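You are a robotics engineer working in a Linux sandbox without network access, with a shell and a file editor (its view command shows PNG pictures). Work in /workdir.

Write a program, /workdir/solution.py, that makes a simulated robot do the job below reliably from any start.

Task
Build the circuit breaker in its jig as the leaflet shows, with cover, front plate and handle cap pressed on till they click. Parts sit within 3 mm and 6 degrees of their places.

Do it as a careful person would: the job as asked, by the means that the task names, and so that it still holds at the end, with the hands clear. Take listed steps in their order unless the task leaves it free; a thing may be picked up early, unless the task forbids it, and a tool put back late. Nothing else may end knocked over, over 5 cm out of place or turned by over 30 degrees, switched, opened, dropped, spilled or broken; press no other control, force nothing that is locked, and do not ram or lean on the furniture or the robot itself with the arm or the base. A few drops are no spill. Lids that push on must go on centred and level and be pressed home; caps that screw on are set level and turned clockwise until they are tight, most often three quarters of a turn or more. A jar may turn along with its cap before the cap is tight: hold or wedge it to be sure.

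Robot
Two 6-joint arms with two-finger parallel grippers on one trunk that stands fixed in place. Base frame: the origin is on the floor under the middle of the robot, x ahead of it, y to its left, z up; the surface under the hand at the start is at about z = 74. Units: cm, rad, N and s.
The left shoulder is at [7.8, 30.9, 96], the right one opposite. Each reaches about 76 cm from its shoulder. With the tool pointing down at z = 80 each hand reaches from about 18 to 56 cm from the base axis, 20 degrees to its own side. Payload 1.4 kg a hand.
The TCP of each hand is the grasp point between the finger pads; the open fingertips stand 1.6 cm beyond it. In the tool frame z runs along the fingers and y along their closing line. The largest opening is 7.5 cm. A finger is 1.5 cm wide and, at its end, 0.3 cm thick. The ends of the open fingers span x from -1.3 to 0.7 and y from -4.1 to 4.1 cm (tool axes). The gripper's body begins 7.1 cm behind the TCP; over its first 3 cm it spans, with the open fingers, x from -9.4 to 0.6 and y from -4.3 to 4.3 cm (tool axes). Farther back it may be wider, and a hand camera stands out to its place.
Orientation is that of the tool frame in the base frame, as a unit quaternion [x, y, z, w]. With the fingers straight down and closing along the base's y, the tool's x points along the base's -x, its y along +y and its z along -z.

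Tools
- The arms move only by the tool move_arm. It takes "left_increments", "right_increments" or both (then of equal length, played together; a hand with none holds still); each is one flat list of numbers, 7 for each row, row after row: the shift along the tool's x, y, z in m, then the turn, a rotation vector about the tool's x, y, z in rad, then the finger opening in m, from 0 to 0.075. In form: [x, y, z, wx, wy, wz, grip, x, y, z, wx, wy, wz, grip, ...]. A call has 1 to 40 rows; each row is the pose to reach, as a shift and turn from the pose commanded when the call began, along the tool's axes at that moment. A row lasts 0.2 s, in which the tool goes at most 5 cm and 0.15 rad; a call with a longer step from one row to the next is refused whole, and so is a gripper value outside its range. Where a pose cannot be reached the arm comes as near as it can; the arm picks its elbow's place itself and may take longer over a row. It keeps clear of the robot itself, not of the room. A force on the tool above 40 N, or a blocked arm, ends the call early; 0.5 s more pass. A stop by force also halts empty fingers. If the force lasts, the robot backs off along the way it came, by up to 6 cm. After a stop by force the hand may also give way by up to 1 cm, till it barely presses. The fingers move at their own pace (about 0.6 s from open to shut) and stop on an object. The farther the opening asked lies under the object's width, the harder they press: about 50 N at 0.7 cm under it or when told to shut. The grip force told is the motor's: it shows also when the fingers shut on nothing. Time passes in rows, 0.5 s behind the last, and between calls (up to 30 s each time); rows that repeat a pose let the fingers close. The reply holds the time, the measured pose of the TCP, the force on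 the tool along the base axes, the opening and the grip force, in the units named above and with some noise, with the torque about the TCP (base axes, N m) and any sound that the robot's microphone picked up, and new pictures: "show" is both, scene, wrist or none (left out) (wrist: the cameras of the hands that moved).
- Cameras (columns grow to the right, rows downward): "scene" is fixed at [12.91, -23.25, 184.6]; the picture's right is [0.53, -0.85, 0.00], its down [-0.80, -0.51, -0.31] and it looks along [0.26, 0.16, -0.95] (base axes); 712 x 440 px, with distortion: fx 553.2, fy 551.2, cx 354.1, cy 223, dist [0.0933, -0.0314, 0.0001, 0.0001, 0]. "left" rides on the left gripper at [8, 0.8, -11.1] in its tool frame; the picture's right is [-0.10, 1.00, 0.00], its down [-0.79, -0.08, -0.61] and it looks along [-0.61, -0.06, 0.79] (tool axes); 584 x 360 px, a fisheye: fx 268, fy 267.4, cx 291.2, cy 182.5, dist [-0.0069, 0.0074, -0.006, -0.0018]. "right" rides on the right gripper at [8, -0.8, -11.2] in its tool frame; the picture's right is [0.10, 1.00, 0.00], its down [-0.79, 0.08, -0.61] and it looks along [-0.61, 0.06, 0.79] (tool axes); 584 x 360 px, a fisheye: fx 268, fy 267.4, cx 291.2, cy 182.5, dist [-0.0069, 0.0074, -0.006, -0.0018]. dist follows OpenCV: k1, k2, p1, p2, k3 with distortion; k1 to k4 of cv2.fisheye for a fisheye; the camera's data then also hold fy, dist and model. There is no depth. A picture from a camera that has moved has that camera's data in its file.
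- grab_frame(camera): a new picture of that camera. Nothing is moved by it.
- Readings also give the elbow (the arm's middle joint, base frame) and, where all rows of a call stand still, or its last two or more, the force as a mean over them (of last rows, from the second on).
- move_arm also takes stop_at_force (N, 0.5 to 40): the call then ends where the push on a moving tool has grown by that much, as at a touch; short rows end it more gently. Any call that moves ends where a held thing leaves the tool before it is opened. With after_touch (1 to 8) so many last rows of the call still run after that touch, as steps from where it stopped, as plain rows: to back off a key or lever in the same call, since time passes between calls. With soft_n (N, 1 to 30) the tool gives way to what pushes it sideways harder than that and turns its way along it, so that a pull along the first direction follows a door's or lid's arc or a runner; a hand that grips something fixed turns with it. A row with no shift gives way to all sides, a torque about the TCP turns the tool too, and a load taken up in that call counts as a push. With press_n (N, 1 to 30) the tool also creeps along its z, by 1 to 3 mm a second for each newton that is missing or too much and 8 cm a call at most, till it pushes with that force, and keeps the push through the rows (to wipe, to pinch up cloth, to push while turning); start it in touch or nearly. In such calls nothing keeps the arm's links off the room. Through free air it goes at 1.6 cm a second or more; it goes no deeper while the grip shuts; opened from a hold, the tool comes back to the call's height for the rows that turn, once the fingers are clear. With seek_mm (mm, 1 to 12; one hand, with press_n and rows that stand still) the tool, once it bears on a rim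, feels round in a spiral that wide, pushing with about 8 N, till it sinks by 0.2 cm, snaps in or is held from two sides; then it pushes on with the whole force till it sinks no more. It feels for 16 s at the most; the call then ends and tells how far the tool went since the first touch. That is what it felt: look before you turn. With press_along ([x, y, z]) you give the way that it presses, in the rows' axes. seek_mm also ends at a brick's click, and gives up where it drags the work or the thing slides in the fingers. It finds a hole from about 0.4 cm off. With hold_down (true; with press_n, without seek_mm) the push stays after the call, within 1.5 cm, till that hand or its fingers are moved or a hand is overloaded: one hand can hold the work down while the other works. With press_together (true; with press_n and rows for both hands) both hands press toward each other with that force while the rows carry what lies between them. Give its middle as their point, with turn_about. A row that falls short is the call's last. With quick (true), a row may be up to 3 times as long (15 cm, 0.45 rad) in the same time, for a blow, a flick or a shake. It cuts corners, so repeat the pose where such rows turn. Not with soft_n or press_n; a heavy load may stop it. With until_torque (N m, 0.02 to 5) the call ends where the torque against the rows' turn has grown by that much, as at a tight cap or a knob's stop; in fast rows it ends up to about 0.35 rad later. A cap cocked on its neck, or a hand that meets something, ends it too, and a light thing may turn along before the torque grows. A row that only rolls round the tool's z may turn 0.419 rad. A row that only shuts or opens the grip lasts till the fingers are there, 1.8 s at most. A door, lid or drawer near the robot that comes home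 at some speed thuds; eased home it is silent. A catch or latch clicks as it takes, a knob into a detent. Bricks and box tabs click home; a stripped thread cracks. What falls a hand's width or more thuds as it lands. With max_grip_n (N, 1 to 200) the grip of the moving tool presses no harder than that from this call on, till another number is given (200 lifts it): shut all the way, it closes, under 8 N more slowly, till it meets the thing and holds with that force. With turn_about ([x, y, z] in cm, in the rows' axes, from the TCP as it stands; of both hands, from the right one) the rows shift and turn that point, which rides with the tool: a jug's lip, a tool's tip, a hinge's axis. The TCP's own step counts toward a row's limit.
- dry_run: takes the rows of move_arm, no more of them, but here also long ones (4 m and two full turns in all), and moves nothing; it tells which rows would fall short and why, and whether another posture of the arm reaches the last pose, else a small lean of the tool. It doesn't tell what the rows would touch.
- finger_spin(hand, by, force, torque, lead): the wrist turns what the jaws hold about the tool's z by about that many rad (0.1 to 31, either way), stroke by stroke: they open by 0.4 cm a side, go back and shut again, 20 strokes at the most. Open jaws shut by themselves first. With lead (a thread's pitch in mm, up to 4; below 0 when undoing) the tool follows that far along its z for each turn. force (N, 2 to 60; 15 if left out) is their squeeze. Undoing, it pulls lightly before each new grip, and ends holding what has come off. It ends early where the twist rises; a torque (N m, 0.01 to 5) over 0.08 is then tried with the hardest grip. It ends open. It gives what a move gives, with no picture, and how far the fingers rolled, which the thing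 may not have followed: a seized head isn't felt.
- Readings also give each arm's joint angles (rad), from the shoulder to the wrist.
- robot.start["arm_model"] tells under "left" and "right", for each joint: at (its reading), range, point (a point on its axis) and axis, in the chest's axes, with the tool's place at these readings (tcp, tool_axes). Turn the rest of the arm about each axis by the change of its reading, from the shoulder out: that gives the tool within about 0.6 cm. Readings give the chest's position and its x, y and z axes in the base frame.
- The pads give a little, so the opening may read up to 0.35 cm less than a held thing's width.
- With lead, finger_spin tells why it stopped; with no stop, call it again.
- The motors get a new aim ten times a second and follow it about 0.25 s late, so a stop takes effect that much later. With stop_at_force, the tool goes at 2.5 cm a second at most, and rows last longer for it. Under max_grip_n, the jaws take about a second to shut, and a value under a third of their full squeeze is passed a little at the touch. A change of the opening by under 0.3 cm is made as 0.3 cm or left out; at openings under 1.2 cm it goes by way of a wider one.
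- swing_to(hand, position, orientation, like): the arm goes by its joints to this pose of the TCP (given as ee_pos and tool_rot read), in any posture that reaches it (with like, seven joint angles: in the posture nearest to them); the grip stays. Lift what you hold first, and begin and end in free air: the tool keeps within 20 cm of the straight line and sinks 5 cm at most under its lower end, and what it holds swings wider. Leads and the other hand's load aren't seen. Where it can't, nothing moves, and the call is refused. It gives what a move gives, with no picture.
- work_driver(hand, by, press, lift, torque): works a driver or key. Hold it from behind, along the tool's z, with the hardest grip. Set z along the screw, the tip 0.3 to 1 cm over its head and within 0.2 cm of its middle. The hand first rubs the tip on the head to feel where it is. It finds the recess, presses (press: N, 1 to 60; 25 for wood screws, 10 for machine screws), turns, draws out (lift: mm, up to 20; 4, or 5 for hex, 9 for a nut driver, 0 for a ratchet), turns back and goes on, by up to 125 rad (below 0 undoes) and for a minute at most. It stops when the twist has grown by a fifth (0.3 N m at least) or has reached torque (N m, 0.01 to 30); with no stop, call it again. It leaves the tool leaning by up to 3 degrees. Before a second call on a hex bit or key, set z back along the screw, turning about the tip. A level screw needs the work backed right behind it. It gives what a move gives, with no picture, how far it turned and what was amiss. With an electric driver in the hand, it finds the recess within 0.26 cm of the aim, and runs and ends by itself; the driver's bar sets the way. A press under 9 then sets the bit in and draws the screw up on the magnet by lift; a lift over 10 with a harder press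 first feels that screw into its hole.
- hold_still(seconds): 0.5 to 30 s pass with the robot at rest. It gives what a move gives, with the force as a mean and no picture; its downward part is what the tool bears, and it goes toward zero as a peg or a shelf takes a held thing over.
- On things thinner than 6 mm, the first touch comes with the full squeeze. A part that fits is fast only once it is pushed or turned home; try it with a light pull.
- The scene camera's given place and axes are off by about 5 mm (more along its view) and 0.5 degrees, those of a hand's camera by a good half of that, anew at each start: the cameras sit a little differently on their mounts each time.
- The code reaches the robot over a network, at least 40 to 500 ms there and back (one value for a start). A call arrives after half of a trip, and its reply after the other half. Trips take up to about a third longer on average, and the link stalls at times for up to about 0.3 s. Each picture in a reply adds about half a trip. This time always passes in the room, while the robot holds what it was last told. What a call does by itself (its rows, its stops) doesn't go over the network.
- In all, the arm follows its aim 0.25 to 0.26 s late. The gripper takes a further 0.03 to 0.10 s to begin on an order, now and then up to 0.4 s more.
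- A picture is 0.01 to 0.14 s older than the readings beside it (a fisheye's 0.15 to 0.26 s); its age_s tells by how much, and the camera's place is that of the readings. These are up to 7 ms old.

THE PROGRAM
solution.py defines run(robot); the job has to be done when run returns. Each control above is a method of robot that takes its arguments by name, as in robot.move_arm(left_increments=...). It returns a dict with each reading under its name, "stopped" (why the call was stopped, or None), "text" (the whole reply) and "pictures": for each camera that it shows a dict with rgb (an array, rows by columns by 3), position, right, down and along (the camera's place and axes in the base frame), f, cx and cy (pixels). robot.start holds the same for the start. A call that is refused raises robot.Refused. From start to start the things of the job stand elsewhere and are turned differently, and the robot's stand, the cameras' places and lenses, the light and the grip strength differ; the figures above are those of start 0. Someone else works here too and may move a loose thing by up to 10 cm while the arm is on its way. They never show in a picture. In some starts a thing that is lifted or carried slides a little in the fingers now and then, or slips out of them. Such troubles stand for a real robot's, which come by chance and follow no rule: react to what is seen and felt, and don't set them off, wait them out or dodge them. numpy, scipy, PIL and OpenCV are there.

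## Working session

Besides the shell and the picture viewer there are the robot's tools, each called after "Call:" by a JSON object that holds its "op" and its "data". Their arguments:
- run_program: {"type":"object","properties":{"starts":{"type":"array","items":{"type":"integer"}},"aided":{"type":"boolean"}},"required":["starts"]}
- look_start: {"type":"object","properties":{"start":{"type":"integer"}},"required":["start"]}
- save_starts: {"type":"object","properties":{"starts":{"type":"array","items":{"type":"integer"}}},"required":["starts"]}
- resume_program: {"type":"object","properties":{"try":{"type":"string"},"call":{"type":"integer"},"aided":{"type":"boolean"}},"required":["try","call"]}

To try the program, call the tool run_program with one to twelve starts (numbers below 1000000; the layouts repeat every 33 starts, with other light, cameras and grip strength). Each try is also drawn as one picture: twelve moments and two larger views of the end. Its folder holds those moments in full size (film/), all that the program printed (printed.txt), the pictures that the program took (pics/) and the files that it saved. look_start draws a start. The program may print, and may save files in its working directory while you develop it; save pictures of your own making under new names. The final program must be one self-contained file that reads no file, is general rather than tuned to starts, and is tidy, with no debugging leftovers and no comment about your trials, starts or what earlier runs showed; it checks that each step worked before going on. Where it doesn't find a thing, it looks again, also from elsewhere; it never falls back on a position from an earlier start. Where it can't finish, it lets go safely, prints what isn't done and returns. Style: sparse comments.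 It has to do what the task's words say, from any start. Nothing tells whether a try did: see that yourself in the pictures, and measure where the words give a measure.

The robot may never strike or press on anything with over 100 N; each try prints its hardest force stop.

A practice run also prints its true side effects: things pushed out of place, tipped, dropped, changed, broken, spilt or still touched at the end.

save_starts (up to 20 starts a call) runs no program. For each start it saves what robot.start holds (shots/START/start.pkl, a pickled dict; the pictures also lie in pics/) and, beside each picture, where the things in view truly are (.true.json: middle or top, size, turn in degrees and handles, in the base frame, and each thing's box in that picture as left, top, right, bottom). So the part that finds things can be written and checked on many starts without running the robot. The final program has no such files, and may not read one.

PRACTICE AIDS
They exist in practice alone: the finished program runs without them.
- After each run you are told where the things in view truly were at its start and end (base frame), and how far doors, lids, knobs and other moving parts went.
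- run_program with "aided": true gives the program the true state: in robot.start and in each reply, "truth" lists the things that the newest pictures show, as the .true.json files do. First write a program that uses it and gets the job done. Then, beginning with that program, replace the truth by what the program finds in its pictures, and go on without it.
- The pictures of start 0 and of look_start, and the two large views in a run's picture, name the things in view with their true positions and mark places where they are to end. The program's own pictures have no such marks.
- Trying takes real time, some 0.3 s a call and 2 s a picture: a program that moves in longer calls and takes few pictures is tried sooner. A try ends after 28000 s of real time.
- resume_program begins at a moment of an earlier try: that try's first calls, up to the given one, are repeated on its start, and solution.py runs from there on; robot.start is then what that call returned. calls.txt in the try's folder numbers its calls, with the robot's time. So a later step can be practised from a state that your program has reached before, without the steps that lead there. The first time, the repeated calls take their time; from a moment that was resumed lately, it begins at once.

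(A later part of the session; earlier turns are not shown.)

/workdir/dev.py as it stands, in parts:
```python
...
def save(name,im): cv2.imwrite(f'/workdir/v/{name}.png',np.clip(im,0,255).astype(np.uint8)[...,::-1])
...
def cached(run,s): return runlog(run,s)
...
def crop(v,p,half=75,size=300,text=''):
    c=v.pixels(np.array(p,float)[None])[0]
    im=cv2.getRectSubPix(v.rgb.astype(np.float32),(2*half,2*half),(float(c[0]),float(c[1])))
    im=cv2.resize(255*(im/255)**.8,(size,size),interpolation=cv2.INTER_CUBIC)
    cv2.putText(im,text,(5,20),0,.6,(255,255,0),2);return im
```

Call:
{"op": "run_program", "data": {"starts": [143,149,150,151,152,153,154,155,156,157,158,159]}}

```text
start 143: the program ran to its end; ended at 1294 s after 557 calls; force stops 0; side effects: none; picture: runs/039_start143/film.png
truly, at the start (base frame, cm): fixed contact middle [60.7, 0.3, 75.7], turned -38.0 degrees; splitter pack middle [68.1, 1.3, 76.0], turned 155.0 degrees; trip unit middle [33.7, -32.5, 76.2], turned -180.0 degrees; fixed contact middle [62.9, 9.3, 75.7], turned 116.0 degrees; splitter pack middle [46.4, 24.0, 76.0], turned -163.0 degrees; trip unit middle [59.3, -35.2, 76.2], turned -60.0 degrees; fixed contact middle [39.5, -2.8, 75.7], turned -79.0 degrees; splitter pack middle [61.3, -18.8, 76.0], turned -84.0 degrees; trip unit middle [46.9, -49.6, 76.2], turned -150.0 degrees; contact crossbar middle [50.7, -3.4, 75.3], turned 26.0 degrees; toggle mechanism middle [36.0, -21.1, 77.8], turned -160.0 degrees; alarm switch middle [50.4, -56.9, 75.1], turned -2.0 degrees; shunt release middle [64.4, -28.0, 75.1], turned 20.0 degrees; phase barrier middle [46.1, 14.0, 77.3], turned 0.0 degrees; phase barrier middle [48.7, 14.0, 77.3], turned 0.0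 degrees; phase barrier middle [51.3, 14.0, 77.3], turned 0.0 degrees
truly, at the end (base frame, cm): fixed contact middle [55.2, -23.3, 77.0], turned -90.0 degrees; trip unit middle [44.5, -20.1, 77.5], turned -90.0 degrees; fixed contact middle [55.2, -20.0, 77.0], turned -90.0 degrees; trip unit middle [44.5, -23.4, 77.5], turned -90.0 degrees; fixed contact middle [55.2, -16.5, 77.0], turned -90.0 degrees; trip unit middle [44.6, -16.6, 77.5], turned -90.0 degrees; phase barrier middle [60.1, -21.7, 78.0], turned -90.0 degrees; phase barrier middle [60.1, -18.2, 78.0], turned -90.0 degrees; phase barrier middle [40.0, -21.7, 78.0], turned 90.0 degrees; phase barrier middle [40.0, -18.4, 78.0], turned 90.0 degrees; vented cover middle [50.0, -20.0, 79.3], turned -90.0 degrees; front plate middle [50.0, -20.0, 81.1], turned -89.0 degrees; handle cap middle [50.0, -20.0, 83.1], turned 90.0 degrees
48 TROUBLE the fixed contact slipped out of the fingers
The circuit breaker is built.
calls 557 pictures 144 real 1692 cpu 187 MB 281

start 149: the program ran to its end; ended at 1596 s after 707 calls; force stops 0; side effects: none; picture: runs/039_start149/film.png
truly, at the start (base frame, cm): fixed contact middle [29.9, -6.7, 75.7], turned -42.0 degrees; splitter pack middle [42.7, 21.6, 76.0], turned 155.0 degrees; trip unit middle [57.9, -13.5, 76.2], turned 30.0 degrees; fixed contact middle [60.2, -1.0, 75.7], turned 160.0 degrees; splitter pack middle [45.4, 15.4, 76.0], turned 163.0 degrees; trip unit middle [46.4, -34.1, 76.2], turned -62.0 degrees; fixed contact middle [43.6, 8.4, 75.7], turned -170.0 degrees; splitter pack middle [59.0, 22.8, 76.0], turned -60.0 degrees; trip unit middle [62.2, -39.2, 76.2], turned 9.0 degrees; contact crossbar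 middle [53.5, 12.9, 75.3], turned 114.0 degrees; toggle mechanism middle [36.6, 19.0, 77.8], turned -119.0 degrees; alarm switch middle [59.7, -25.0, 75.1], turned -109.0 degrees; shunt release middle [32.3, -13.7, 75.1], turned 0.0 degrees; phase barrier middle [41.1, 29.0, 77.3], turned 0.0 degrees; phase barrier middle [43.7, 29.0, 77.3], turned 0.0 degrees; phase barrier middle [46.3, 29.0, 77.3], turned 0.0 degrees
truly, at the end (base frame, cm): trip unit middle [39.6, -1.7, 77.5], turned -90.0 degrees; trip unit middle [39.5, -5.0, 77.5], turned -90.0 degrees; trip unit middle [39.6, -8.5, 77.5], turned -90.0 degrees; toggle mechanism middle [44.8, -5.0, 79.0], turned -90.0 degrees; phase barrier middle [35.0, -3.3, 78.0], turned 90.0 degrees; phase barrier middle [35.0, -6.7, 78.0], turned 90.0 degrees; phase barrier middle [55.1, -3.3, 78.0], turned -90.0 degrees; phase barrier middle [55.1, -6.8, 78.0], turned -90.0 degrees; vented cover middle [45.0, -5.0, 79.3], turned -90.0 degrees; front plate middle [45.0, -5.0, 81.1], turned -90.0 degrees; handle cap middle [45.1, -5.0, 83.1], turned -90.0 degrees
71 TROUBLE the fixed contact sits badly in the fingers
195 TROUBLE the fingers missed the trip unit
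218 TROUBLE the trip unit slipped out of the fingers
273 TROUBLE the trip unit slipped out of the fingers
331 TROUBLE the trip unit slipped out of the fingers
481 TROUBLE something stands next to the alarm switch
644 TROUBLE the phase barrier sits badly in the fingers
The circuit breaker is built.
calls 707 pictures 195 real 1958 cpu 161 MB 263

start 150: the program ran to its end; ended at 1535 s after 590 calls; force stops 0; side effects: none; picture: runs/039_start150/film.png
truly, at the start (base frame, cm): fixed contact middle [55.3, -24.0, 75.7], turned -52.0 degrees; splitter pack middle [41.1, 17.9, 76.0], turned -172.0 degrees; trip unit middle [52.7, -37.0, 76.2], turned 69.0 degrees; fixed contact middle [48.2, -18.2, 75.7], turned 152.0 degrees; splitter pack middle [46.0, 13.7, 76.0], turned 104.0 degrees; trip unit middle [59.9, -0.2, 76.2], turned 146.0 degrees; fixed contact middle [55.4, 12.9, 75.7], turned 72.0 degrees; splitter pack middle [53.8, 32.7, 76.0], turned -148.0 degrees; trip unit middle [60.7, -9.9, 76.2], turned 103.0 degrees; contact crossbar middle [31.1, -0.2, 75.3], turned 102.0 degrees; toggle mechanism middle [63.7, 33.2, 77.8], turned -147.0 degrees; alarm switch middle [28.2, -16.5, 75.1], turned -176.0 degrees; shunt release middle [42.5, -35.4, 75.1], turned -79.0 degrees; phase barrier middle [41.1, 29.0, 77.3], turned 0.0 degrees; phase barrier middle [43.7, 29.0, 77.3], turned 0.0 degrees; phase barrier middle [46.3, 29.0, 77.3], turned 0.0 degrees
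truly, at the end (base frame, cm): fixed contact middle [50.2, -1.6, 77.0], turned -90.0 degrees; trip unit middle [39.6, -4.9, 77.5], turned -90.0 degrees; fixed contact middle [50.2, -5.0, 77.0], turned -90.0 degrees; trip unit middle [39.6, -8.4, 77.5], turned -90.0 degrees; fixed contact middle [50.2, -8.3, 77.0], turned -90.0 degrees; trip unit middle [39.5, -1.5, 77.5], turned -90.0 degrees; toggle mechanism middle [44.7, -5.0, 79.0], turned -90.0 degrees; phase barrier middle [35.0, -3.3, 78.0], turned 90.0 degrees; phase barrier middle [55.1, -3.3, 78.0], turned -90.0 degrees; phase barrier middle [55.1, -6.7, 78.0], turned -90.0 degrees; phase barrier middle [35.0, -6.7, 78.0], turned 90.0 degrees; vented cover middle [45.0, -5.0, 79.3], turned -90.0 degrees; front plate middle [45.0, -5.0, 81.1], turned -89.0 degrees; handle cap middle [44.9, -5.0, 83.1], turned -90.0 degrees
50 TROUBLE the fixed contact sits badly in the fingers
264 TROUBLE the trip unit is not where it was
The circuit breaker is built.
calls 590 pictures 152 real 1857 cpu 133 MB 267

start 151: the program ran to its end; ended at 1260 s after 581 calls; force stops 0; side effects: none; picture: runs/039_start151/film.png
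truly, at the start (base frame, cm): fixed contact middle [50.9, 33.1, 75.7], turned -142.0 degrees; splitter pack middle [23.6, -3.0, 76.0], turned 0.0 degrees; trip unit middle [53.8, -34.7, 76.2], turned -15.0 degrees; fixed contact middle [41.3, 18.5, 75.7], turned 177.0 degrees; splitter pack middle [31.0, 39.4, 76.0], turned -158.0 degrees; trip unit middle [41.1, -29.2, 76.2], turned 131.0 degrees; fixed contact middle [54.1, 24.4, 75.7], turned -51.0 degrees; splitter pack middle [24.1, 11.0, 76.0], turned -178.0 degrees; trip unit middle [49.3, -23.2, 76.2], turned 157.0 degrees; contact crossbar middle [42.6, 42.7, 75.3], turned 79.0 degrees; toggle mechanism middle [36.9, 17.0, 77.8], turned -6.0 degrees; alarm switch middle [27.2, -11.5, 75.1], turned -150.0 degrees; shunt release middle [54.5, -43.4, 75.1], turned 116.0 degrees; phase barrier middle [36.1, 29.0, 77.3], turned 0.0 degrees; phase barrier middle [38.7, 29.0, 77.3], turned 0.0 degrees; phase barrier middle [41.3, 29.0, 77.3], turned 0.0 degrees
truly, at the end (base frame, cm): fixed contact middle [45.2, -1.6, 77.0], turned -90.0 degrees; trip unit middle [34.6, -5.0, 77.5], turned -92.0 degrees; fixed contact middle [45.2, -8.5, 77.0], turned -90.0 degrees; trip unit middle [34.6, -1.7, 77.5], turned -90.0 degrees; fixed contact middle [45.2, -5.0, 77.0], turned -90.0 degrees; trip unit middle [34.6, -8.5, 77.5], turned -90.0 degrees; toggle mechanism middle [39.7, -5.1, 79.0], turned -90.0 degrees; phase barrier middle [50.1, -6.7, 78.0], turned -90.0 degrees; phase barrier middle [30.0, -3.3, 78.0], turned 90.0 degrees; phase barrier middle [30.0, -6.7, 78.0], turned 90.0 degrees; phase barrier middle [50.1, -3.4, 78.0], turned -90.0 degrees; vented cover middle [40.0, -5.0, 79.3], turned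 -90.0 degrees; front plate middle [40.0, -5.0, 81.1], turned -90.0 degrees; handle cap middle [40.0, -5.1, 83.1], turned 90.0 degrees
80 TROUBLE the fixed contact slipped out of the fingers
The circuit breaker is built.
calls 581 pictures 159 real 1680 cpu 133 MB 273

start 152: the program ran to its end; ended at 1283 s after 542 calls; force stops 0; side effects: none; picture: runs/039_start152/film.png
truly, at the start (base frame, cm): fixed contact middle [59.9, -2.8, 75.7], turned -58.0 degrees; splitter pack middle [30.2, -0.5, 76.0], turned 11.0 degrees; trip unit middle [54.8, -48.0, 76.2], turned -55.0 degrees; fixed contact middle [53.4, 13.3, 75.7], turned -102.0 degrees; splitter pack middle [31.0, 27.2, 76.0], turned -65.0 degrees; trip unit middle [58.6, -30.7, 76.2], turned -113.0 degrees; fixed contact middle [51.1, 39.5, 75.7], turned -36.0 degrees; splitter pack middle [54.8, 24.0, 76.0], turned -86.0 degrees; trip unit middle [58.8, -24.5, 76.2], turned 71.0 degrees; contact crossbar middle [31.3, 39.5, 75.3], turned 117.0 degrees; toggle mechanism middle [36.2, 13.2, 77.8], turned -44.0 degrees; alarm switch middle [47.4, -37.6, 75.1], turned -82.0 degrees; shunt release middle [57.9, -10.8, 75.1], turned -91.0 degrees; phase barrier middle [41.1, 29.0, 77.3], turned 0.0 degrees; phase barrier middle [43.7, 29.0, 77.3], turned 0.0 degrees; phase barrier middle [46.3, 29.0, 77.3], turned 0.0 degrees
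truly, at the end (base frame, cm): trip unit middle [39.6, -8.4, 77.5], turned -90.0 degrees; trip unit middle [39.6, -5.0, 77.5], turned -90.0 degrees; fixed contact middle [50.2, -1.7, 77.0], turned -90.0 degrees; trip unit middle [39.6, -1.7, 77.5], turned -90.0 degrees; toggle mechanism middle [44.7, -5.0, 79.0], turned -90.0 degrees; phase barrier middle [35.0, -3.4, 78.0], turned 90.0 degrees; phase barrier middle [35.0, -6.7, 78.0], turned 90.0 degrees; phase barrier middle [55.1, -3.3, 78.0], turned -90.0 degrees; phase barrier middle [55.1, -6.7, 78.0], turned -90.0 degrees; vented cover middle [45.0, -5.0, 79.3], turned -90.0 degrees; front plate middle [45.0, -5.0, 81.1], turned -90.0 degrees; handle cap middle [45.0, -5.0, 83.1], turned 90.0 degrees
The circuit breaker is built.
calls 542 pictures 135 real 1625 cpu 116 MB 273

start 153: the program ran to its end; ended at 1321 s after 577 calls; force stops 0; side effects: none; picture: runs/039_start153/film.png
truly, at the start (base frame, cm): fixed contact middle [57.2, 13.3, 75.7], turned 35.0 degrees; splitter pack middle [61.9, -8.1, 76.0], turned 81.0 degrees; trip unit middle [43.2, -45.6, 76.2], turned 178.0 degrees; fixed contact middle [53.9, -25.3, 75.7], turned 168.0 degrees; splitter pack middle [39.9, 8.6, 76.0], turned 63.0 degrees; trip unit middle [36.5, -54.9, 76.2], turned -76.0 degrees; fixed contact middle [36.1, 30.5, 75.7], turned 18.0 degrees; splitter pack middle [62.5, 5.9, 76.0], turned 70.0 degrees; trip unit middle [53.7, -41.2, 76.2], turned -129.0 degrees; contact crossbar middle [28.2, 14.5, 75.3], turned 31.0 degrees; toggle mechanism middle [42.7, 15.4, 77.8], turned -81.0 degrees; alarm switch middle [28.8, -22.3, 75.1], turned 150.0 degrees; shunt release middle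 [70.0, -24.5, 75.1], turned 161.0 degrees; phase barrier middle [41.1, 24.0, 77.3], turned 0.0 degrees; phase barrier middle [43.7, 24.0, 77.3], turned 0.0 degrees; phase barrier middle [46.3, 24.0, 77.3], turned 0.0 degrees
truly, at the end (base frame, cm): trip unit middle [39.6, -6.6, 77.5], turned -90.0 degrees; trip unit middle [39.6, -10.0, 77.5], turned -90.0 degrees; fixed contact middle [50.2, -6.6, 77.0], turned -90.0 degrees; trip unit middle [39.5, -13.5, 77.5], turned -90.0 degrees; toggle mechanism middle [44.8, -10.0, 79.0], turned -90.0 degrees; phase barrier middle [55.1, -11.7, 78.0], turned -90.0 degrees; phase barrier middle [35.0, -8.3, 78.0], turned 90.0 degrees; phase barrier middle [35.0, -11.8, 78.0], turned 90.0 degrees; phase barrier middle [55.1, -8.3, 78.0], turned -90.0 degrees; vented cover middle [45.0, -10.0, 79.3], turned -90.0 degrees; front plate middle [45.0, -10.0, 81.1], turned -89.0 degrees; handle cap middle [45.1, -10.0, 83.1], turned 91.0 degrees
112 TROUBLE the fixed contact slipped out of the fingers
212 TROUBLE the fingers missed the splitter pack
The circuit breaker is built.
calls 577 pictures 151 real 1670 cpu 142 MB 273

start 154: the program ran to its end; ended at 1414 s after 595 calls; force stops 0; side effects: none; picture: runs/039_start154/film.png
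truly, at the start (base frame, cm): fixed contact middle [34.9, -5.8, 75.7], turned 171.0 degrees; splitter pack middle [53.4, 11.4, 76.0], turned -82.0 degrees; trip unit middle [65.4, -13.3, 76.2], turned -23.0 degrees; fixed contact middle [65.2, -2.7, 75.7], turned 133.0 degrees; splitter pack middle [57.0, 17.4, 76.0], turned -176.0 degrees; trip unit middle [50.2, -46.4, 76.2], turned -32.0 degrees; fixed contact middle [65.1, 5.3, 75.7], turned 40.0 degrees; splitter pack middle [58.9, 11.2, 76.0], turned 7.0 degrees; trip unit middle [61.8, -42.1, 76.2], turned 131.0 degrees; contact crossbar middle [42.1, 13.1, 75.3], turned 128.0 degrees; toggle mechanism middle [51.4, 41.7, 77.8], turned 144.0 degrees; alarm switch middle [62.3, -22.8, 75.1], turned -153.0 degrees; shunt release middle [44.7, -32.0, 75.1], turned 91.0 degrees; phase barrier middle [46.1, 29.0, 77.3], turned 0.0 degrees; phase barrier middle [48.7, 29.0, 77.3], turned 0.0 degrees; phase barrier middle [51.3, 29.0, 77.3], turned 0.0 degrees
truly, at the end (base frame, cm): fixed contact middle [55.2, -5.1, 77.0], turned -90.0 degrees; trip unit middle [44.6, -8.4, 77.5], turned -90.0 degrees; fixed contact middle [55.2, -1.6, 77.0], turned -90.0 degrees; trip unit middle [44.6, -5.0, 77.5], turned -90.0 degrees; fixed contact middle [55.2, -8.4, 77.0], turned -90.0 degrees; trip unit middle [44.6, -1.6, 77.5], turned -90.0 degrees; phase barrier middle [60.1, -6.7, 78.0], turned -90.0 degrees; phase barrier middle [40.0, -3.4, 78.0], turned 90.0 degrees; phase barrier middle [60.1, -3.3, 78.0], turned -90.0 degrees; phase barrier middle [40.0, -6.7, 78.0], turned 90.0 degrees; vented cover middle [50.0, -5.0, 79.3], turned -90.0 degrees; front plate middle [50.0, -5.0, 81.1], turned -90.0 degrees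; handle cap middle [49.9, -5.0, 83.1], turned 90.0 degrees
221 TROUBLE the trip unit is not where it was
The circuit breaker is built.
calls 595 pictures 148 real 1768 cpu 157 MB 283

start 155: the program ran to its end; ended at 1304 s after 581 calls; force stops 0; side effects: none; picture: runs/039_start155/film.png
truly, at the start (base frame, cm): fixed contact middle [51.6, 19.3, 75.7], turned -176.0 degrees; splitter pack middle [26.8, -12.0, 76.0], turned 27.0 degrees; trip unit middle [54.5, -23.3, 76.2], turned 38.0 degrees; fixed contact middle [48.2, 8.7, 75.7], turned 99.0 degrees; splitter pack middle [37.2, 35.4, 76.0], turned -21.0 degrees; trip unit middle [52.3, -34.2, 76.2], turned -73.0 degrees; fixed contact middle [28.0, 34.0, 75.7], turned 67.0 degrees; splitter pack middle [52.6, 1.6, 76.0], turned -143.0 degrees; trip unit middle [38.0, -43.2, 76.2], turned 8.0 degrees; contact crossbar middle [32.5, 5.2, 75.3], turned -4.0 degrees; toggle mechanism middle [28.7, 17.0, 77.8], turned -19.0 degrees; alarm switch middle [40.8, -49.2, 75.1], turned -38.0 degrees; shunt release middle [31.0, -55.4, 75.1], turned -52.0 degrees; phase barrier middle [36.1, 24.0, 77.3], turned 0.0 degrees; phase barrier middle [38.7, 24.0, 77.3], turned 0.0 degrees; phase barrier middle [41.3, 24.0, 77.3], turned 0.0 degrees
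truly, at the end (base frame, cm): trip unit middle [34.6, -13.4, 77.5], turned -90.0 degrees; trip unit middle [34.5, -6.6, 77.5], turned -90.0 degrees; trip unit middle [34.6, -9.9, 77.5], turned -90.0 degrees; phase barrier middle [50.1, -11.7, 78.0], turned -90.0 degrees; phase barrier middle [30.0, -8.3, 78.0], turned 90.0 degrees; phase barrier middle [30.0, -11.7, 78.0], turned 90.0 degrees; phase barrier middle [50.1, -8.3, 78.0], turned -90.0 degrees; vented cover middle [40.0, -10.0, 79.3], turned -90.0 degrees; front plate middle [40.0, -10.0, 81.1], turned -90.0 degrees; handle cap middle [39.9, -10.0, 83.1], turned -91.0 degrees
181    DOES NOT SIT
196    DOES NOT SIT
211    DOES NOT SIT
217 TROUBLE the splitter pack does not sit right
314 TROUBLE the trip unit slipped out of the fingers
The circuit breaker is built.
calls 581 pictures 147 real 1646 cpu 126 MB 267

start 156: the program ran to its end; ended at 1453 s after 543 calls; force stops 0; side effects: none; picture: runs/039_start156/film.png
truly, at the start (base frame, cm): fixed contact middle [55.5, 18.1, 75.7], turned 59.0 degrees; splitter pack middle [54.8, 36.4, 76.0], turned -133.0 degrees; trip unit middle [56.5, -32.6, 76.2], turned -162.0 degrees; fixed contact middle [28.5, 31.3, 75.7], turned 128.0 degrees; splitter pack middle [61.0, 4.9, 76.0], turned 160.0 degrees; trip unit middle [57.0, -46.2, 76.2], turned -169.0 degrees; fixed contact middle [62.8, 20.6, 75.7], turned 130.0 degrees; splitter pack middle [46.9, 37.4, 76.0], turned 128.0 degrees; trip unit middle [55.3, -17.5, 76.2], turned 82.0 degrees; contact crossbar middle [31.5, 12.7, 75.3], turned -113.0 degrees; toggle mechanism middle [40.6, 17.8, 77.8], turned 99.0 degrees; alarm switch middle [48.3, -19.9, 75.1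], turned 168.0 degrees; shunt release middle [31.6, 3.5, 75.1], turned 40.0 degrees; phase barrier middle [41.1, 29.0, 77.3], turned 0.0 degrees; phase barrier middle [43.7, 29.0, 77.3], turned 0.0 degrees; phase barrier middle [46.3, 29.0, 77.3], turned 0.0 degrees
truly, at the end (base frame, cm): fixed contact middle [50.2, -5.0, 77.0], turned -90.0 degrees; trip unit middle [39.6, -5.0, 77.5], turned -90.0 degrees; fixed contact middle [50.2, -1.6, 77.0], turned -90.0 degrees; trip unit middle [39.5, -8.4, 77.5], turned -90.0 degrees; fixed contact middle [50.2, -8.4, 77.0], turned -89.0 degrees; trip unit middle [39.6, -1.7, 77.5], turned -90.0 degrees; phase barrier middle [35.0, -3.3, 78.0], turned 90.0 degrees; phase barrier middle [35.0, -6.7, 78.0], turned 90.0 degrees; phase barrier middle [55.1, -3.3, 78.0], turned -90.0 degrees; phase barrier middle [55.1, -6.7, 78.0], turned -90.0 degrees; vented cover middle [45.0, -5.0, 79.3], turned -90.0 degrees; front plate middle [45.0, -5.0, 81.1], turned -90.0 degrees; handle cap middle [45.0, -5.0, 83.1], turned 90.0 degrees
The circuit breaker is built.
calls 543 pictures 133 real 1751 cpu 121 MB 276

start 157: the program ran to its end; ended at 1640 s after 689 calls; force stops 0; side effects: none; picture: runs/039_start157/film.png
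truly, at the start (base frame, cm): fixed contact middle [55.3, 5.6, 75.7], turned -107.0 degrees; splitter pack middle [38.2, 22.3, 76.0], turned 88.0 degrees; trip unit middle [51.2, -18.6, 76.2], turned 147.0 degrees; fixed contact middle [26.9, 12.8, 75.7], turned 156.0 degrees; splitter pack middle [24.2, -3.8, 76.0], turned 20.0 degrees; trip unit middle [51.2, -38.8, 76.2], turned 14.0 degrees; fixed contact middle [23.2, 3.9, 75.7], turned -31.0 degrees; splitter pack middle [44.8, 41.1, 76.0], turned -94.0 degrees; trip unit middle [52.9, -31.2, 76.2], turned 24.0 degrees; contact crossbar middle [36.6, 13.3, 75.3], turned 154.0 degrees; toggle mechanism middle [51.8, 24.5, 77.8], turned -65.0 degrees; alarm switch middle [43.9, -47.6, 75.1], turned 73.0 degrees; shunt release middle [23.9, -11.9, 75.1], turned 4.0 degrees; phase barrier middle [36.1, 29.0, 77.3], turned 0.0 degrees; phase barrier middle [38.7, 29.0, 77.3], turned 0.0 degrees; phase barrier middle [41.3, 29.0, 77.3], turned 0.0 degrees
truly, at the end (base frame, cm): fixed contact middle [45.2, -8.4, 77.0], turned -89.0 degrees; trip unit middle [34.6, -8.4, 77.5], turned -89.0 degrees; fixed contact middle [45.2, -1.6, 77.0], turned -91.0 degrees; trip unit middle [34.6, -5.1, 77.5], turned -90.0 degrees; fixed contact middle [45.2, -5.0, 77.0], turned -90.0 degrees; trip unit middle [34.6, -1.6, 77.5], turned -90.0 degrees; toggle mechanism middle [39.7, -5.1, 79.0], turned -90.0 degrees; phase barrier middle [50.1, -6.8, 78.0], turned -90.0 degrees; phase barrier middle [30.0, -3.4, 78.0], turned 90.0 degrees; phase barrier middle [30.0, -6.7, 78.0], turned 90.0 degrees; phase barrier middle [50.1, -3.4, 78.0], turned -90.0 degrees; vented cover middle [40.0, -5.0, 79.3], turned -90.0 degrees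; front plate middle [40.0, -5.0, 81.1], turned -90.0 degrees; handle cap middle [40.0, -5.1, 83.1], turned 91.0 degrees
88 TROUBLE the fixed contact is not where it was
116 TROUBLE the fixed contact slipped out of the fingers
134 TROUBLE the fixed contact is not in its place
205 TROUBLE the splitter pack slipped out of the fingers
251 TROUBLE the splitter pack slipped out of the fingers
The circuit breaker is built.
calls 689 pictures 197 real 1945 cpu 180 MB 275

start 158: the program ran to its end; ended at 1295 s after 419 calls; force stops 0; side effects: none; picture: runs/039_start158/film.png
truly, at the start (base frame, cm): fixed contact middle [43.0, 1.6, 75.7], turned -83.0 degrees; splitter pack middle [43.6, -25.3, 76.0], turned -141.0 degrees; trip unit middle [51.9, -22.1, 76.2], turned -95.0 degrees; fixed contact middle [39.8, 8.8, 75.7], turned 19.0 degrees; splitter pack middle [45.6, 6.7, 76.0], turned 169.0 degrees; trip unit middle [43.8, -33.1, 76.2], turned 44.0 degrees; fixed contact middle [25.5, -12.3, 75.7], turned -149.0 degrees; splitter pack middle [52.7, 8.9, 76.0], turned -17.0 degrees; trip unit middle [32.6, -54.3, 76.2], turned 172.0 degrees; contact crossbar middle [29.8, 5.7, 75.3], turned -23.0 degrees; toggle mechanism middle [36.8, 32.5, 77.8], turned -116.0 degrees; alarm switch middle [39.6, -49.1, 75.1], turned -170.0 degrees; shunt release middle [52.6, -45.2, 75.1], turned 95.0 degrees; phase barrier middle [36.1, 24.0, 77.3], turned 0.0 degrees; phase barrier middle [38.7, 24.0, 77.3], turned 0.0 degrees; phase barrier middle [41.3, 24.0, 77.3], turned 0.0 degrees
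truly, at the end (base frame, cm): fixed contact middle [45.2, -6.6, 77.0], turned -90.0 degrees; splitter pack middle [44.7, -10.0, 77.8], turned -90.0 degrees; trip unit middle [51.9, -22.1, 76.2], turned -95.0 degrees; fixed contact middle [45.2, -13.4, 77.0], turned -89.0 degrees; splitter pack middle [44.7, -13.4, 77.8], turned -90.0 degrees; trip unit middle [43.8, -33.1, 76.2], turned 44.0 degrees; fixed contact middle [45.2, -10.0, 77.0], turned -90.0 degrees; splitter pack middle [44.7, -6.5, 77.8], turned -90.0 degrees; trip unit middle [35.4, -14.0, 78.8], turned -82.0 degrees; contact crossbar middle [29.8, 5.7, 75.3], turned -23.0 degrees; toggle mechanism middle [36.8, 32.5, 77.8], turned -116.0 degrees; alarm switch middle [39.6, -49.1, 75.1], turned -170.0 degrees; shunt release middle [52.6, -45.2, 75.1], turned 95.0 degrees; phase barrier middle [36.1, 24.0, 77.3], turned 0.0 degrees; phase barrier middle [38.7, 24.0, 77.3], turned 0.0 degrees; phase barrier middle [41.3, 24.0, 77.3], turned 0.0 degrees
98 TROUBLE the fingers missed the splitter pack
171 TROUBLE the trip unit slipped out of the fingers
192 TROUBLE the trip unit is not in its place
215 TROUBLE the fingers missed the trip unit
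237 TROUBLE the fingers missed the trip unit
259 TROUBLE the fingers missed the trip unit
284 TROUBLE the fingers missed the trip unit
307 TROUBLE the fingers missed the trip unit
329 TROUBLE the fingers missed the trip unit
351 TROUBLE the fingers missed the trip unit
373 TROUBLE the fingers missed the trip unit
395 TROUBLE the fingers missed the trip unit
418 TROUBLE the fingers missed the trip unit
Stopped: the fingers missed the trip unit. Not fitted: trip unit, trip unit, trip unit, contact crossbar, toggle mechanism, cover, alarm switch, shunt release, front plate, handle cap, phase barrier, phase barrier, phase barrier, phase barrier.
calls 419 pictures 152 real 1532 cpu 265 MB 244

start 159: the program ran to its end; ended at 1278 s after 530 calls; force stops 0; side effects: none; picture: runs/039_start159/film.png
truly, at the start (base frame, cm): fixed contact middle [66.9, 13.6, 75.7], turned 25.0 degrees; splitter pack middle [55.9, 29.5, 76.0], turned 22.0 degrees; trip unit middle [53.1, -35.5, 76.2], turned 158.0 degrees; fixed contact middle [52.1, 6.6, 75.7], turned -123.0 degrees; splitter pack middle [58.3, -2.2, 76.0], turned -132.0 degrees; trip unit middle [58.3, -13.4, 76.2], turned 25.0 degrees; fixed contact middle [55.3, 21.2, 75.7], turned 78.0 degrees; splitter pack middle [47.3, 12.5, 76.0], turned 119.0 degrees; trip unit middle [59.5, -33.3, 76.2], turned -165.0 degrees; contact crossbar middle [35.2, 5.7, 75.3], turned 69.0 degrees; toggle mechanism middle [29.3, 15.6, 77.8], turned 177.0 degrees; alarm switch middle [60.1, -43.4, 75.1], turned -117.0 degrees; shunt release middle [30.7, -10.9, 75.1], turned 107.0 degrees; phase barrier middle [41.1, 24.0, 77.3], turned 0.0 degrees; phase barrier middle [43.7, 24.0, 77.3], turned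 0.0 degrees; phase barrier middle [46.3, 24.0, 77.3], turned 0.0 degrees
truly, at the end (base frame, cm): fixed contact middle [50.2, -13.4, 77.0], turned -90.0 degrees; trip unit middle [39.6, -9.9, 77.5], turned -90.0 degrees; fixed contact middle [50.2, -10.0, 77.0], turned -89.0 degrees; trip unit middle [39.6, -13.4, 77.5], turned -90.0 degrees; fixed contact middle [50.2, -6.6, 77.0], turned -91.0 degrees; trip unit middle [39.6, -6.6, 77.5], turned -90.0 degrees; toggle mechanism middle [44.7, -10.0, 79.0], turned -90.0 degrees; phase barrier middle [55.1, -11.7, 78.0], turned -90.0 degrees; phase barrier middle [35.0, -8.3, 78.0], turned 90.0 degrees; phase barrier middle [35.0, -11.7, 78.0], turned 90.0 degrees; phase barrier middle [55.1, -8.3, 78.0], turned -90.0 degrees; vented cover middle [45.0, -10.0, 79.3], turned -90.0 degrees; front plate middle [45.0, -10.0, 81.1], turned -90.0 degrees; handle cap middle [45.0, -10.0, 83.1], turned 90.0 degrees
The circuit breaker is built.
calls 530 pictures 133 real 1605 cpu 119 MB 262
```

```bash
cd /workdir && awk '$1>=160 && $1<=262' runs/039_start158/say.txt | grep -v -E "rehearsed|   jig " | cut -c1-260
```

```text
160    peck [-0.01 -0.05  0.04] [-0.01  0.08 -0.34] -0.90 [-0.1 -0.1  6.6] False
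160    aim [-0. -0.] through 0.99 drop 0.22
160    end [ 0.07 -0.04 -0.1 ]
164    sits 0.74 98
164    off [-0.03 -0.17  0.18] [-2.52 -1.38 -0.05] misfit 7.1
164 MARK 0
164 MARK 0
164 trip unit [-5.46  0.    1.31] trip [ 32. -54.] Ry0/0=0.6
167    sight 0.72+0.79 [ 0.11  0.05 -0.3 ] 0.1
167    solved [-0.   -0.    0.01] [-0.01 -0.01  0.  ]
168    at [-0.04 -0.13  0.13] [0.08 0.07 0.11] [0.3 0.6 1.3]
169    grip 2.90 of 3.02
170    held 0.81 [ 0.    0.03 -0.02] [-0.17  0.06  0.21] bias -0.10
171    HEARD None stopped in row 19 (right hand): the held thing left the tool; the commanded pose is now the measured one
171 TROUBLE the trip unit slipped out of the fingers
178    still there? contact crossbar [28.2   6.2  75.25] 1.90 [0.75 0.74 0.84]
178    still there? cover [ 29.21 -26.06  76.61] 2.11 [0.85]
178    looked; missing []
178 MARK 1
180    sits 0.17 207
182    sits 0.17 119
184    sits 0.09 210
188    sits 0.05 206
190    sits 0.14 238
192    sits 0.06 222
192 TROUBLE the trip unit is not in its place
199    still there? contact crossbar [28.2   6.2  75.25] 1.94 [0.78 0.75 0.83]
199    still there? cover [ 29.21 -26.06  76.61] 2.10 [0.84]
199    stray trip unit 0.71 438 [ 34.57 -13.69  78.58] [0.08 0.87 0.48]
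199    looked; missing []
199 MARK 2
209    astray trip unit 1.43 [ 34.54 -13.75  78.75] [0.08 0.86 0.5 ] | 0.62 [ 34.55 -13.64  79.02] [ 0.14 -0.73 -0.67] | 0.53 [ 35.63 -14.21  78.56] [-0.56  0.04 -0.83] | 0.58 [ 34.55 -13.37  79.31] [0.33 0.72 0.61] | 0.13 [ 34.27 -13.17  79.7 ] [0.37 0.49 0.7
209 trip unit [ 37.65 -36.96  75.51] trip [ 35. -14.] Rz6/19>[ 38. -37.]=1.5
212    sight 0.86+0.70 [-0.06 -0.14  0.2 ] 1.0
213    at [-0.09  0.01 -0.03] [-0.01 -0.25  0.07] [0.2 1.1 0.8]
214    grip 5.05 of 4.25
215 TROUBLE the fingers missed the trip unit
221    still there? cover [ 29.21 -26.06  76.61] 2.09 [0.8]
221    still there? trip unit [ 34.63 -13.83  78.58] 1.56 [0.65 0.86 0.78]
221    stray trip unit 0.68 475 [ 34.51 -13.62  78.63] [0.08 0.86 0.5 ]
221    looked; missing []
221 MARK 3
231    astray trip unit 1.41 [ 34.53 -13.68  78.7 ] [0.08 0.86 0.5 ] | 1.02 [ 34.33 -14.38  79.66] [0.09 0.81 0.58] | 0.55 [ 35.6  -14.15  78.51] [-0.56  0.03 -0.82] | 1.11 [ 34.53 -13.24  78.11] [0.05 0.82 0.57] | 0.65 [ 34.89 -13.34  78.14] [ 0.34  0.93 -0.1
231 trip unit [ 43.06 -40.23  75.51] trip [ 35. -14.] Rz5/22>[ 43. -40.]=1.5
234    sight 0.92+0.64 [-0.08 -0.13  0.02] 1.0
235    at [ 0.03 -0.05 -0.02] [ 0.01 -0.23 -0.06] [-0.3  0.1  0.6]
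236    grip 5.02 of 4.25
237 TROUBLE the fingers missed the trip unit
243    still there? cover [ 29.21 -26.06  76.61] 2.09 [0.8]
243    still there? trip unit [ 34.47 -13.75  78.62] 1.54 [0.88 0.69 0.75]
243    stray trip unit 0.71 489 [ 34.48 -13.63  78.67] [0.07 0.86 0.5 ]
243    looked; missing []
243 MARK 4
253    astray trip unit 1.49 [ 34.48 -13.7   78.73] [0.07 0.86 0.5 ] | 0.75 [ 34.48 -13.52  78.55] [ 0.05 -0.87 -0.5 ] | 0.23 [ 33.94 -12.62  80.27] [0.1  0.87 0.48] | 0.56 [ 35.57 -14.15  78.53] [-0.57  0.04 -0.82] | 0.49 [ 35.45 -14.05  78.01] [-0.39  0.14 -
253 trip unit [38.85  3.96 75.51] trip [ 34. -14.] Rz16/27>[39.  4.]=1.7
256    sight 1.05+0.70 [-0.23 -0.15  0.21] 1.7
257    at [-0.04  0.05 -0.03] [-0.1  -0.08  0.12] [-0.1  0.7  0.4]
258    grip 5.02 of 4.25
259 TROUBLE the fingers missed the trip unit
```

```bash
cd /workdir && cat src/i_find.py | sed -n 175,320p
```

```text
        found = search(view, shape, poses, reach, world.scene(view, skip))
        for likeness, t in found[:6]:
            t = grounded(view, shape, t, rest)
            if likeness > max(found[0][0] - 0.2, best[0] - 1.25, 0.1) and not any(alike(kind, t, u, 1.2, 0.4) for u in tried):
                tried.append(t)
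                thing = Thing(kind, t)
                thing.local = grounded(view, shape, judge(world, thing, [view], 0.3, skip)[1][0].place, rest)
                score, fits = judge(world, thing, views, 1.0, skip)
                if score > best[0]:
                    best = score, thing, [Sighting(v, thing, f) for v, f in zip(views, fits) if f.score > 0.5]
        if not tried and rest is rests[-1]:
            break
    return best


def alike(kind, a, b, length, angle):
    steps = untwist(inv(a) @ b @ np.array(kind.turns))
    return ((np.linalg.norm(steps[:, :3], axis=1) < length) & (np.linalg.norm(steps[:, 3:], axis=1) < angle)).any()


def observe(world, view, things, farthest=36):
    """Adds what the view tells about these things to the calibration."""
    view.arm.locate(view)
    for thing in things:
        if norm(thing.middle - view.place[:3, 3]) < farthest and view.inside(view.pixels(thing.middle))[0]:
            fit = world.fit(view, thing)
            if fit.score > 0.6 and fit.seen > 12:
                world.sightings.append(Sighting(view, thing, fit))


def footprint(thing):
    return cv2.convexHull(apply(thing.place, thing.kind.shape.points)[:, :2].astype(np.float32))


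def overlap(a, b):
    return cv2.intersectConvexConvex(footprint(a), footprint(b))[0] > 0.25 * min(cv2.contourArea(footprint(t)) for t in (a, b))


def missing(world):
    held = [arm.held.kind for arm in world.arms if arm.held]
    return [k for k in [RACK] + ORDER if len(world.all(k)) + held.count(k) < k.count]


def detect(world, views, fallen=False):
    """Finds the things that are still missing in these views."""
    for least in (1.2, 1.0, 0.85):
        kinds = [k for k in missing(world) if k is not BARRIER]
        if not kinds:
            return
        found = []
        for spot, kind in itertools.product(blobs(world, views), kinds):
            rests = kind.rests if fallen or kind is CAP else kind.rests[:1]
            found.append(recognise(world, views, FULL_RACK if kind is RACK else kind, spot, 1.5 + kind.shape.radius * 0.4, rests))
        for score, thing, sightings in sorted(found, key=lambda f: -f[0]):
            if thing and thing.kind is FULL_RACK:
                thing.kind = RACK
            if score > least and thing.kind in missing(world) and not any(
                    overlap(thing, t) for t in world.things if t.kind is not LEAFLET):
                world.things.append(thing)
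                world.sightings += sightings
                if thing.kind is RACK:
                    slots = turn(EZ, 180 * (abs(heading(thing.place)) > 90))
                    world.things += [Thing(BARRIER, slots @ seat, thing, True) for seat in RACK.seats]
        world.solve(3)


ATTITUDES = np.array([turn(EZ, yaw) @ turn(EX, lean) @ turn(EZ, spin) for lean in range(0, 181, 30) for yaw in range(0, 360, 18)
                      for spin in range(0, 360, {0: 360, 90: 30, 180: 360}.get(lean, 45))])


def free_fit(world, views, kind, place, spread=(1, 1, 1, 0.3, 0.3, 0.3), skip=()):
    (view, others), *more = [(view, world.scene(view, skip)) for view in views]
    shape = SQUARE if kind is BARRIER else kind.shape
    return Fit(view, [(shape, place)] + others, spread, (14, 10, 8, 6, 4, 3, 2, 2), pose(apply(place, shape.centre)), more=more)


def stray_fits(world, views, kind, spot, reach):
    """The readings of the views as a part near a spot, which may stand, lean or lie, on the table or on other things."""
    shape, relief = kind.shape, world.relief()
    views, faces = clearest(world, views, spot + EZ * 6, shape.radius)[:4], np.prod(shape.hi - shape.lo) / (shape.hi - shape.lo)
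    highest = -relief.over(spot + lattice(-reach, reach, -reach, reach, 0, 0, 1), relief.wide)
    for view, floors in itertools.product(views[:3], ((0.2, 1.5), (3, 4.5, 6, 7.5))[:1 + (highest > 2)]):
        eye, scene = view.place[:3, 3], world.scene(view)
        poses = pose(spot + EZ * (np.mean(floors) + 1.7)) @ ATTITUDES @ pose(-shape.centre)
        found = search(view, shape, poses, reach, scene, 14, scene)
        found.sort(key=lambda f: -f[0] * np.abs((spot - eye) @ f[1][:3, :3]) @ faces)
        for (likeness, t), floor in itertools.product(found[:6], floors):
            ray = apply(t, shape.centre) - eye
            t = shifted(t, ray * (TABLE + floor - apply(t, shape.points)[:, 2].min()) / ray[2])
            if likeness > 0.2 and abs(relief.over(apply(t, shape.marks), relief.wide) + 3) < 4.5:
                yield free_fit(world, views, kind, t)


def plausible(world, relief, kind, place):
    """Whether a part could be there: over the mat and not sunk into other things."""
    middle, sunk = apply(place, kind.shape.centre), relief.over(apply(place, kind.shape.marks)[:, None], relief.fine) < -1
    on_mat = world.inland.flat[np.linalg.norm(GROUND - middle, axis=2).argmin()] > 0
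    return on_mat and sunk.mean() < 0.35 and all(norm(middle - t.middle) > 0.8 for t in world.things)


def detect_stray(world, views, kind, spots):
    """Finds a part in whatever attitude, near these spots or wherever something unknown shows."""
    spots = [(spot * (1, 1, 0) + EZ * TABLE, 4) for spot in blobs(world, views)] + [(spot * (1, 1, 0) + EZ * TABLE, 8) for spot in spots]
    relief = world.relief(world.all(RACK) + world.all(BARRIER))
    for fit in sorted((fit for spot in spots for fit in stray_fits(world, views, kind, *spot)), key=lambda f: -f.score * f.seen):
        thing = Thing(kind, fit.place)
        if fit.score * fit.seen < 25 * kind.shape.radius:
            break
        if fit.score > (0.45 if kind is BARRIER else 0.35) and plausible(world, relief, kind, fit.place):
            say('   stray %s %.2f %d' % (kind.name, fit.score, fit.score * fit.seen), thing.middle, fit.place[2, :3])
            world.things.append(thing)
            return True


def as_before(kind, place, before):
    """Barriers and splitter packs look the same upside down: gives the reading that is nearer to how the part was."""
    nearness = place[:3, 1] @ before[:3, 1] + 3 * place[2, 2] * (kind is SPLITTER)
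    return place @ pose(2 * kind.shape.centre * EZ) @ turn(EX, 180) if kind in (BARRIER, SPLITTER) and nearness < 0 else place


def detect_missing(world, views, spots, sought):
    known = list(world.things)
    for fallen in (False, True):
        detect(world, views, fallen)
    while sought in missing(world) and detect_stray(world, views, sought, spots + [t.middle for t in world.all(RACK) if sought is BARRIER]):
        pass
    for thing in [t for t in world.loose() if t not in known]:
        before = min((arm.last_held for arm in world.arms), key=lambda t: norm(t[:3, 3] - thing.middle))
        thing.local, thing.astray = as_before(thing.kind, thing.place, before), True
    say('   looked; missing', [k.name for k in missing(world)])


def take_stock(world):
    views = survey(world)
    find_leaflet(world, views)
    detect(world, views)
    for _ in range(2):
        world.sightings = [s for s in world.sightings if s.thing.kind is JIG]
        for view in views:
            observe(world, view, [t for t in world.things if t.kind not in (JIG, LEAFLET) and not t.host])
        world.solve(3)
    for arm in world.arms[::-1]:
        for view in world.look(arm, world.jig.middle, 32, 0, 40):
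            sight_jig(world, view, world.jig.place, 2)
    world.inland = inland(clutter(world, views, 0)[1])
    return views
```

```bash
cd /workdir && ./py <<'E'
import dev;dev.LOUD=False
from PIL import Image
d=cached(39,158)
ims=[]
for n in (200,202,204,206,208,211):
    while d['log'][n][0]!='grab_frame': n+=1
    r=d['log'][n][2];ims.append(Image.fromarray(list(r['pictures'].values())[0]['rgb']).crop((120,0,470,260)).resize((525,390)))
W=Image.new('RGB',(1575,780))
for k,im in enumerate(ims): W.paste(im,(k%3*525,k//3*390))
W.save('v/t158.png')
E
sed -n 92,100p src/c_parts.py; awk '$1>=262 && $1<=420' runs/039_start158/say.txt | grep -E "grip|trip unit \[" | grep -v still | cut -c1-120
```

```text
    box('brown', 2.25, 2.45, -1.3, 1.3, 0, 1.15), box('brown', -0.53, 2.25, -1.3, 1.3, 0, 0.3),
    box('copper', -2.45, -0.53, -1, 1, 0, 0.35),
    box('hole', -0.2, 2.2, -1.3, 1.3, 0.35, 4.1), box('stack', 2.2, 2.3, -0.8, 0.8, 1.15, 4.1)],
    'brown', 3, [(-5.46, y, 1.31) for y in (0, POLE, -POLE)],
    [('yz', 0, -0.53, 2.45, -1.51, 1.51, 0, 4.25), ('x', 0.5, -0.53, 2.45, -1.51, 1.51, 0, 4.25),
     ('y', 0.3, -2.45, -0.97, -1, 1, 0, 3.2)], [(2.31, 0.12, 0.11), (0.55, 0.12, 0.12)], drop=1.3)
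CROSSBAR = Kind('contact crossbar', spread([
    box('cream', -2.65, -0.67, -1.08, 1.08, 0, 2.5), patch('copper', -2.36, -0.67, -0.34, 0.34, 2.5),
    box('copper', -0.67, 2.64, -0.4, 0.4, 0.45, 1.17)], POLES) + [box('cream', -2.27, -1.05, -4.88, 4.88, 0.1, 1.32)],
275 trip unit [41.64  7.68 75.51] trip [ 34. -14.] Lz16/23>[42.  8.]=1.7
283    grip 5.05 of 4.25
301 trip unit [ 34.45 -37.85  75.51] trip [ 34. -14.] Rz6/21>[ 34. -38.]=1.8
306    grip 5.05 of 4.25
323 trip unit [ 52.66 -28.45  75.51] trip [ 34. -14.] Rz25/29>[ 53. -28.]=1.8
328    grip 5.05 of 4.25
345 trip unit [38.84  3.95 75.51] trip [ 34. -14.] Rz6/22>[39.  4.]=1.9
350    grip 5.02 of 4.25
367 trip unit [ 35.87 -36.74  75.51] trip [ 34. -14.] Rz25/35>[ 36. -37.]=1.9
372    grip 5.05 of 4.25
389 trip unit [ 38.84 -38.98  75.51] trip [ 34. -14.] Rz16/27>[ 39. -39.]=1.9
394    grip 5.05 of 4.25
411 trip unit [29.02 35.67 75.51] trip [ 34. -14.] Lz25/28>[29. 36.]=2.1
417    grip 5.05 of 4.25
```

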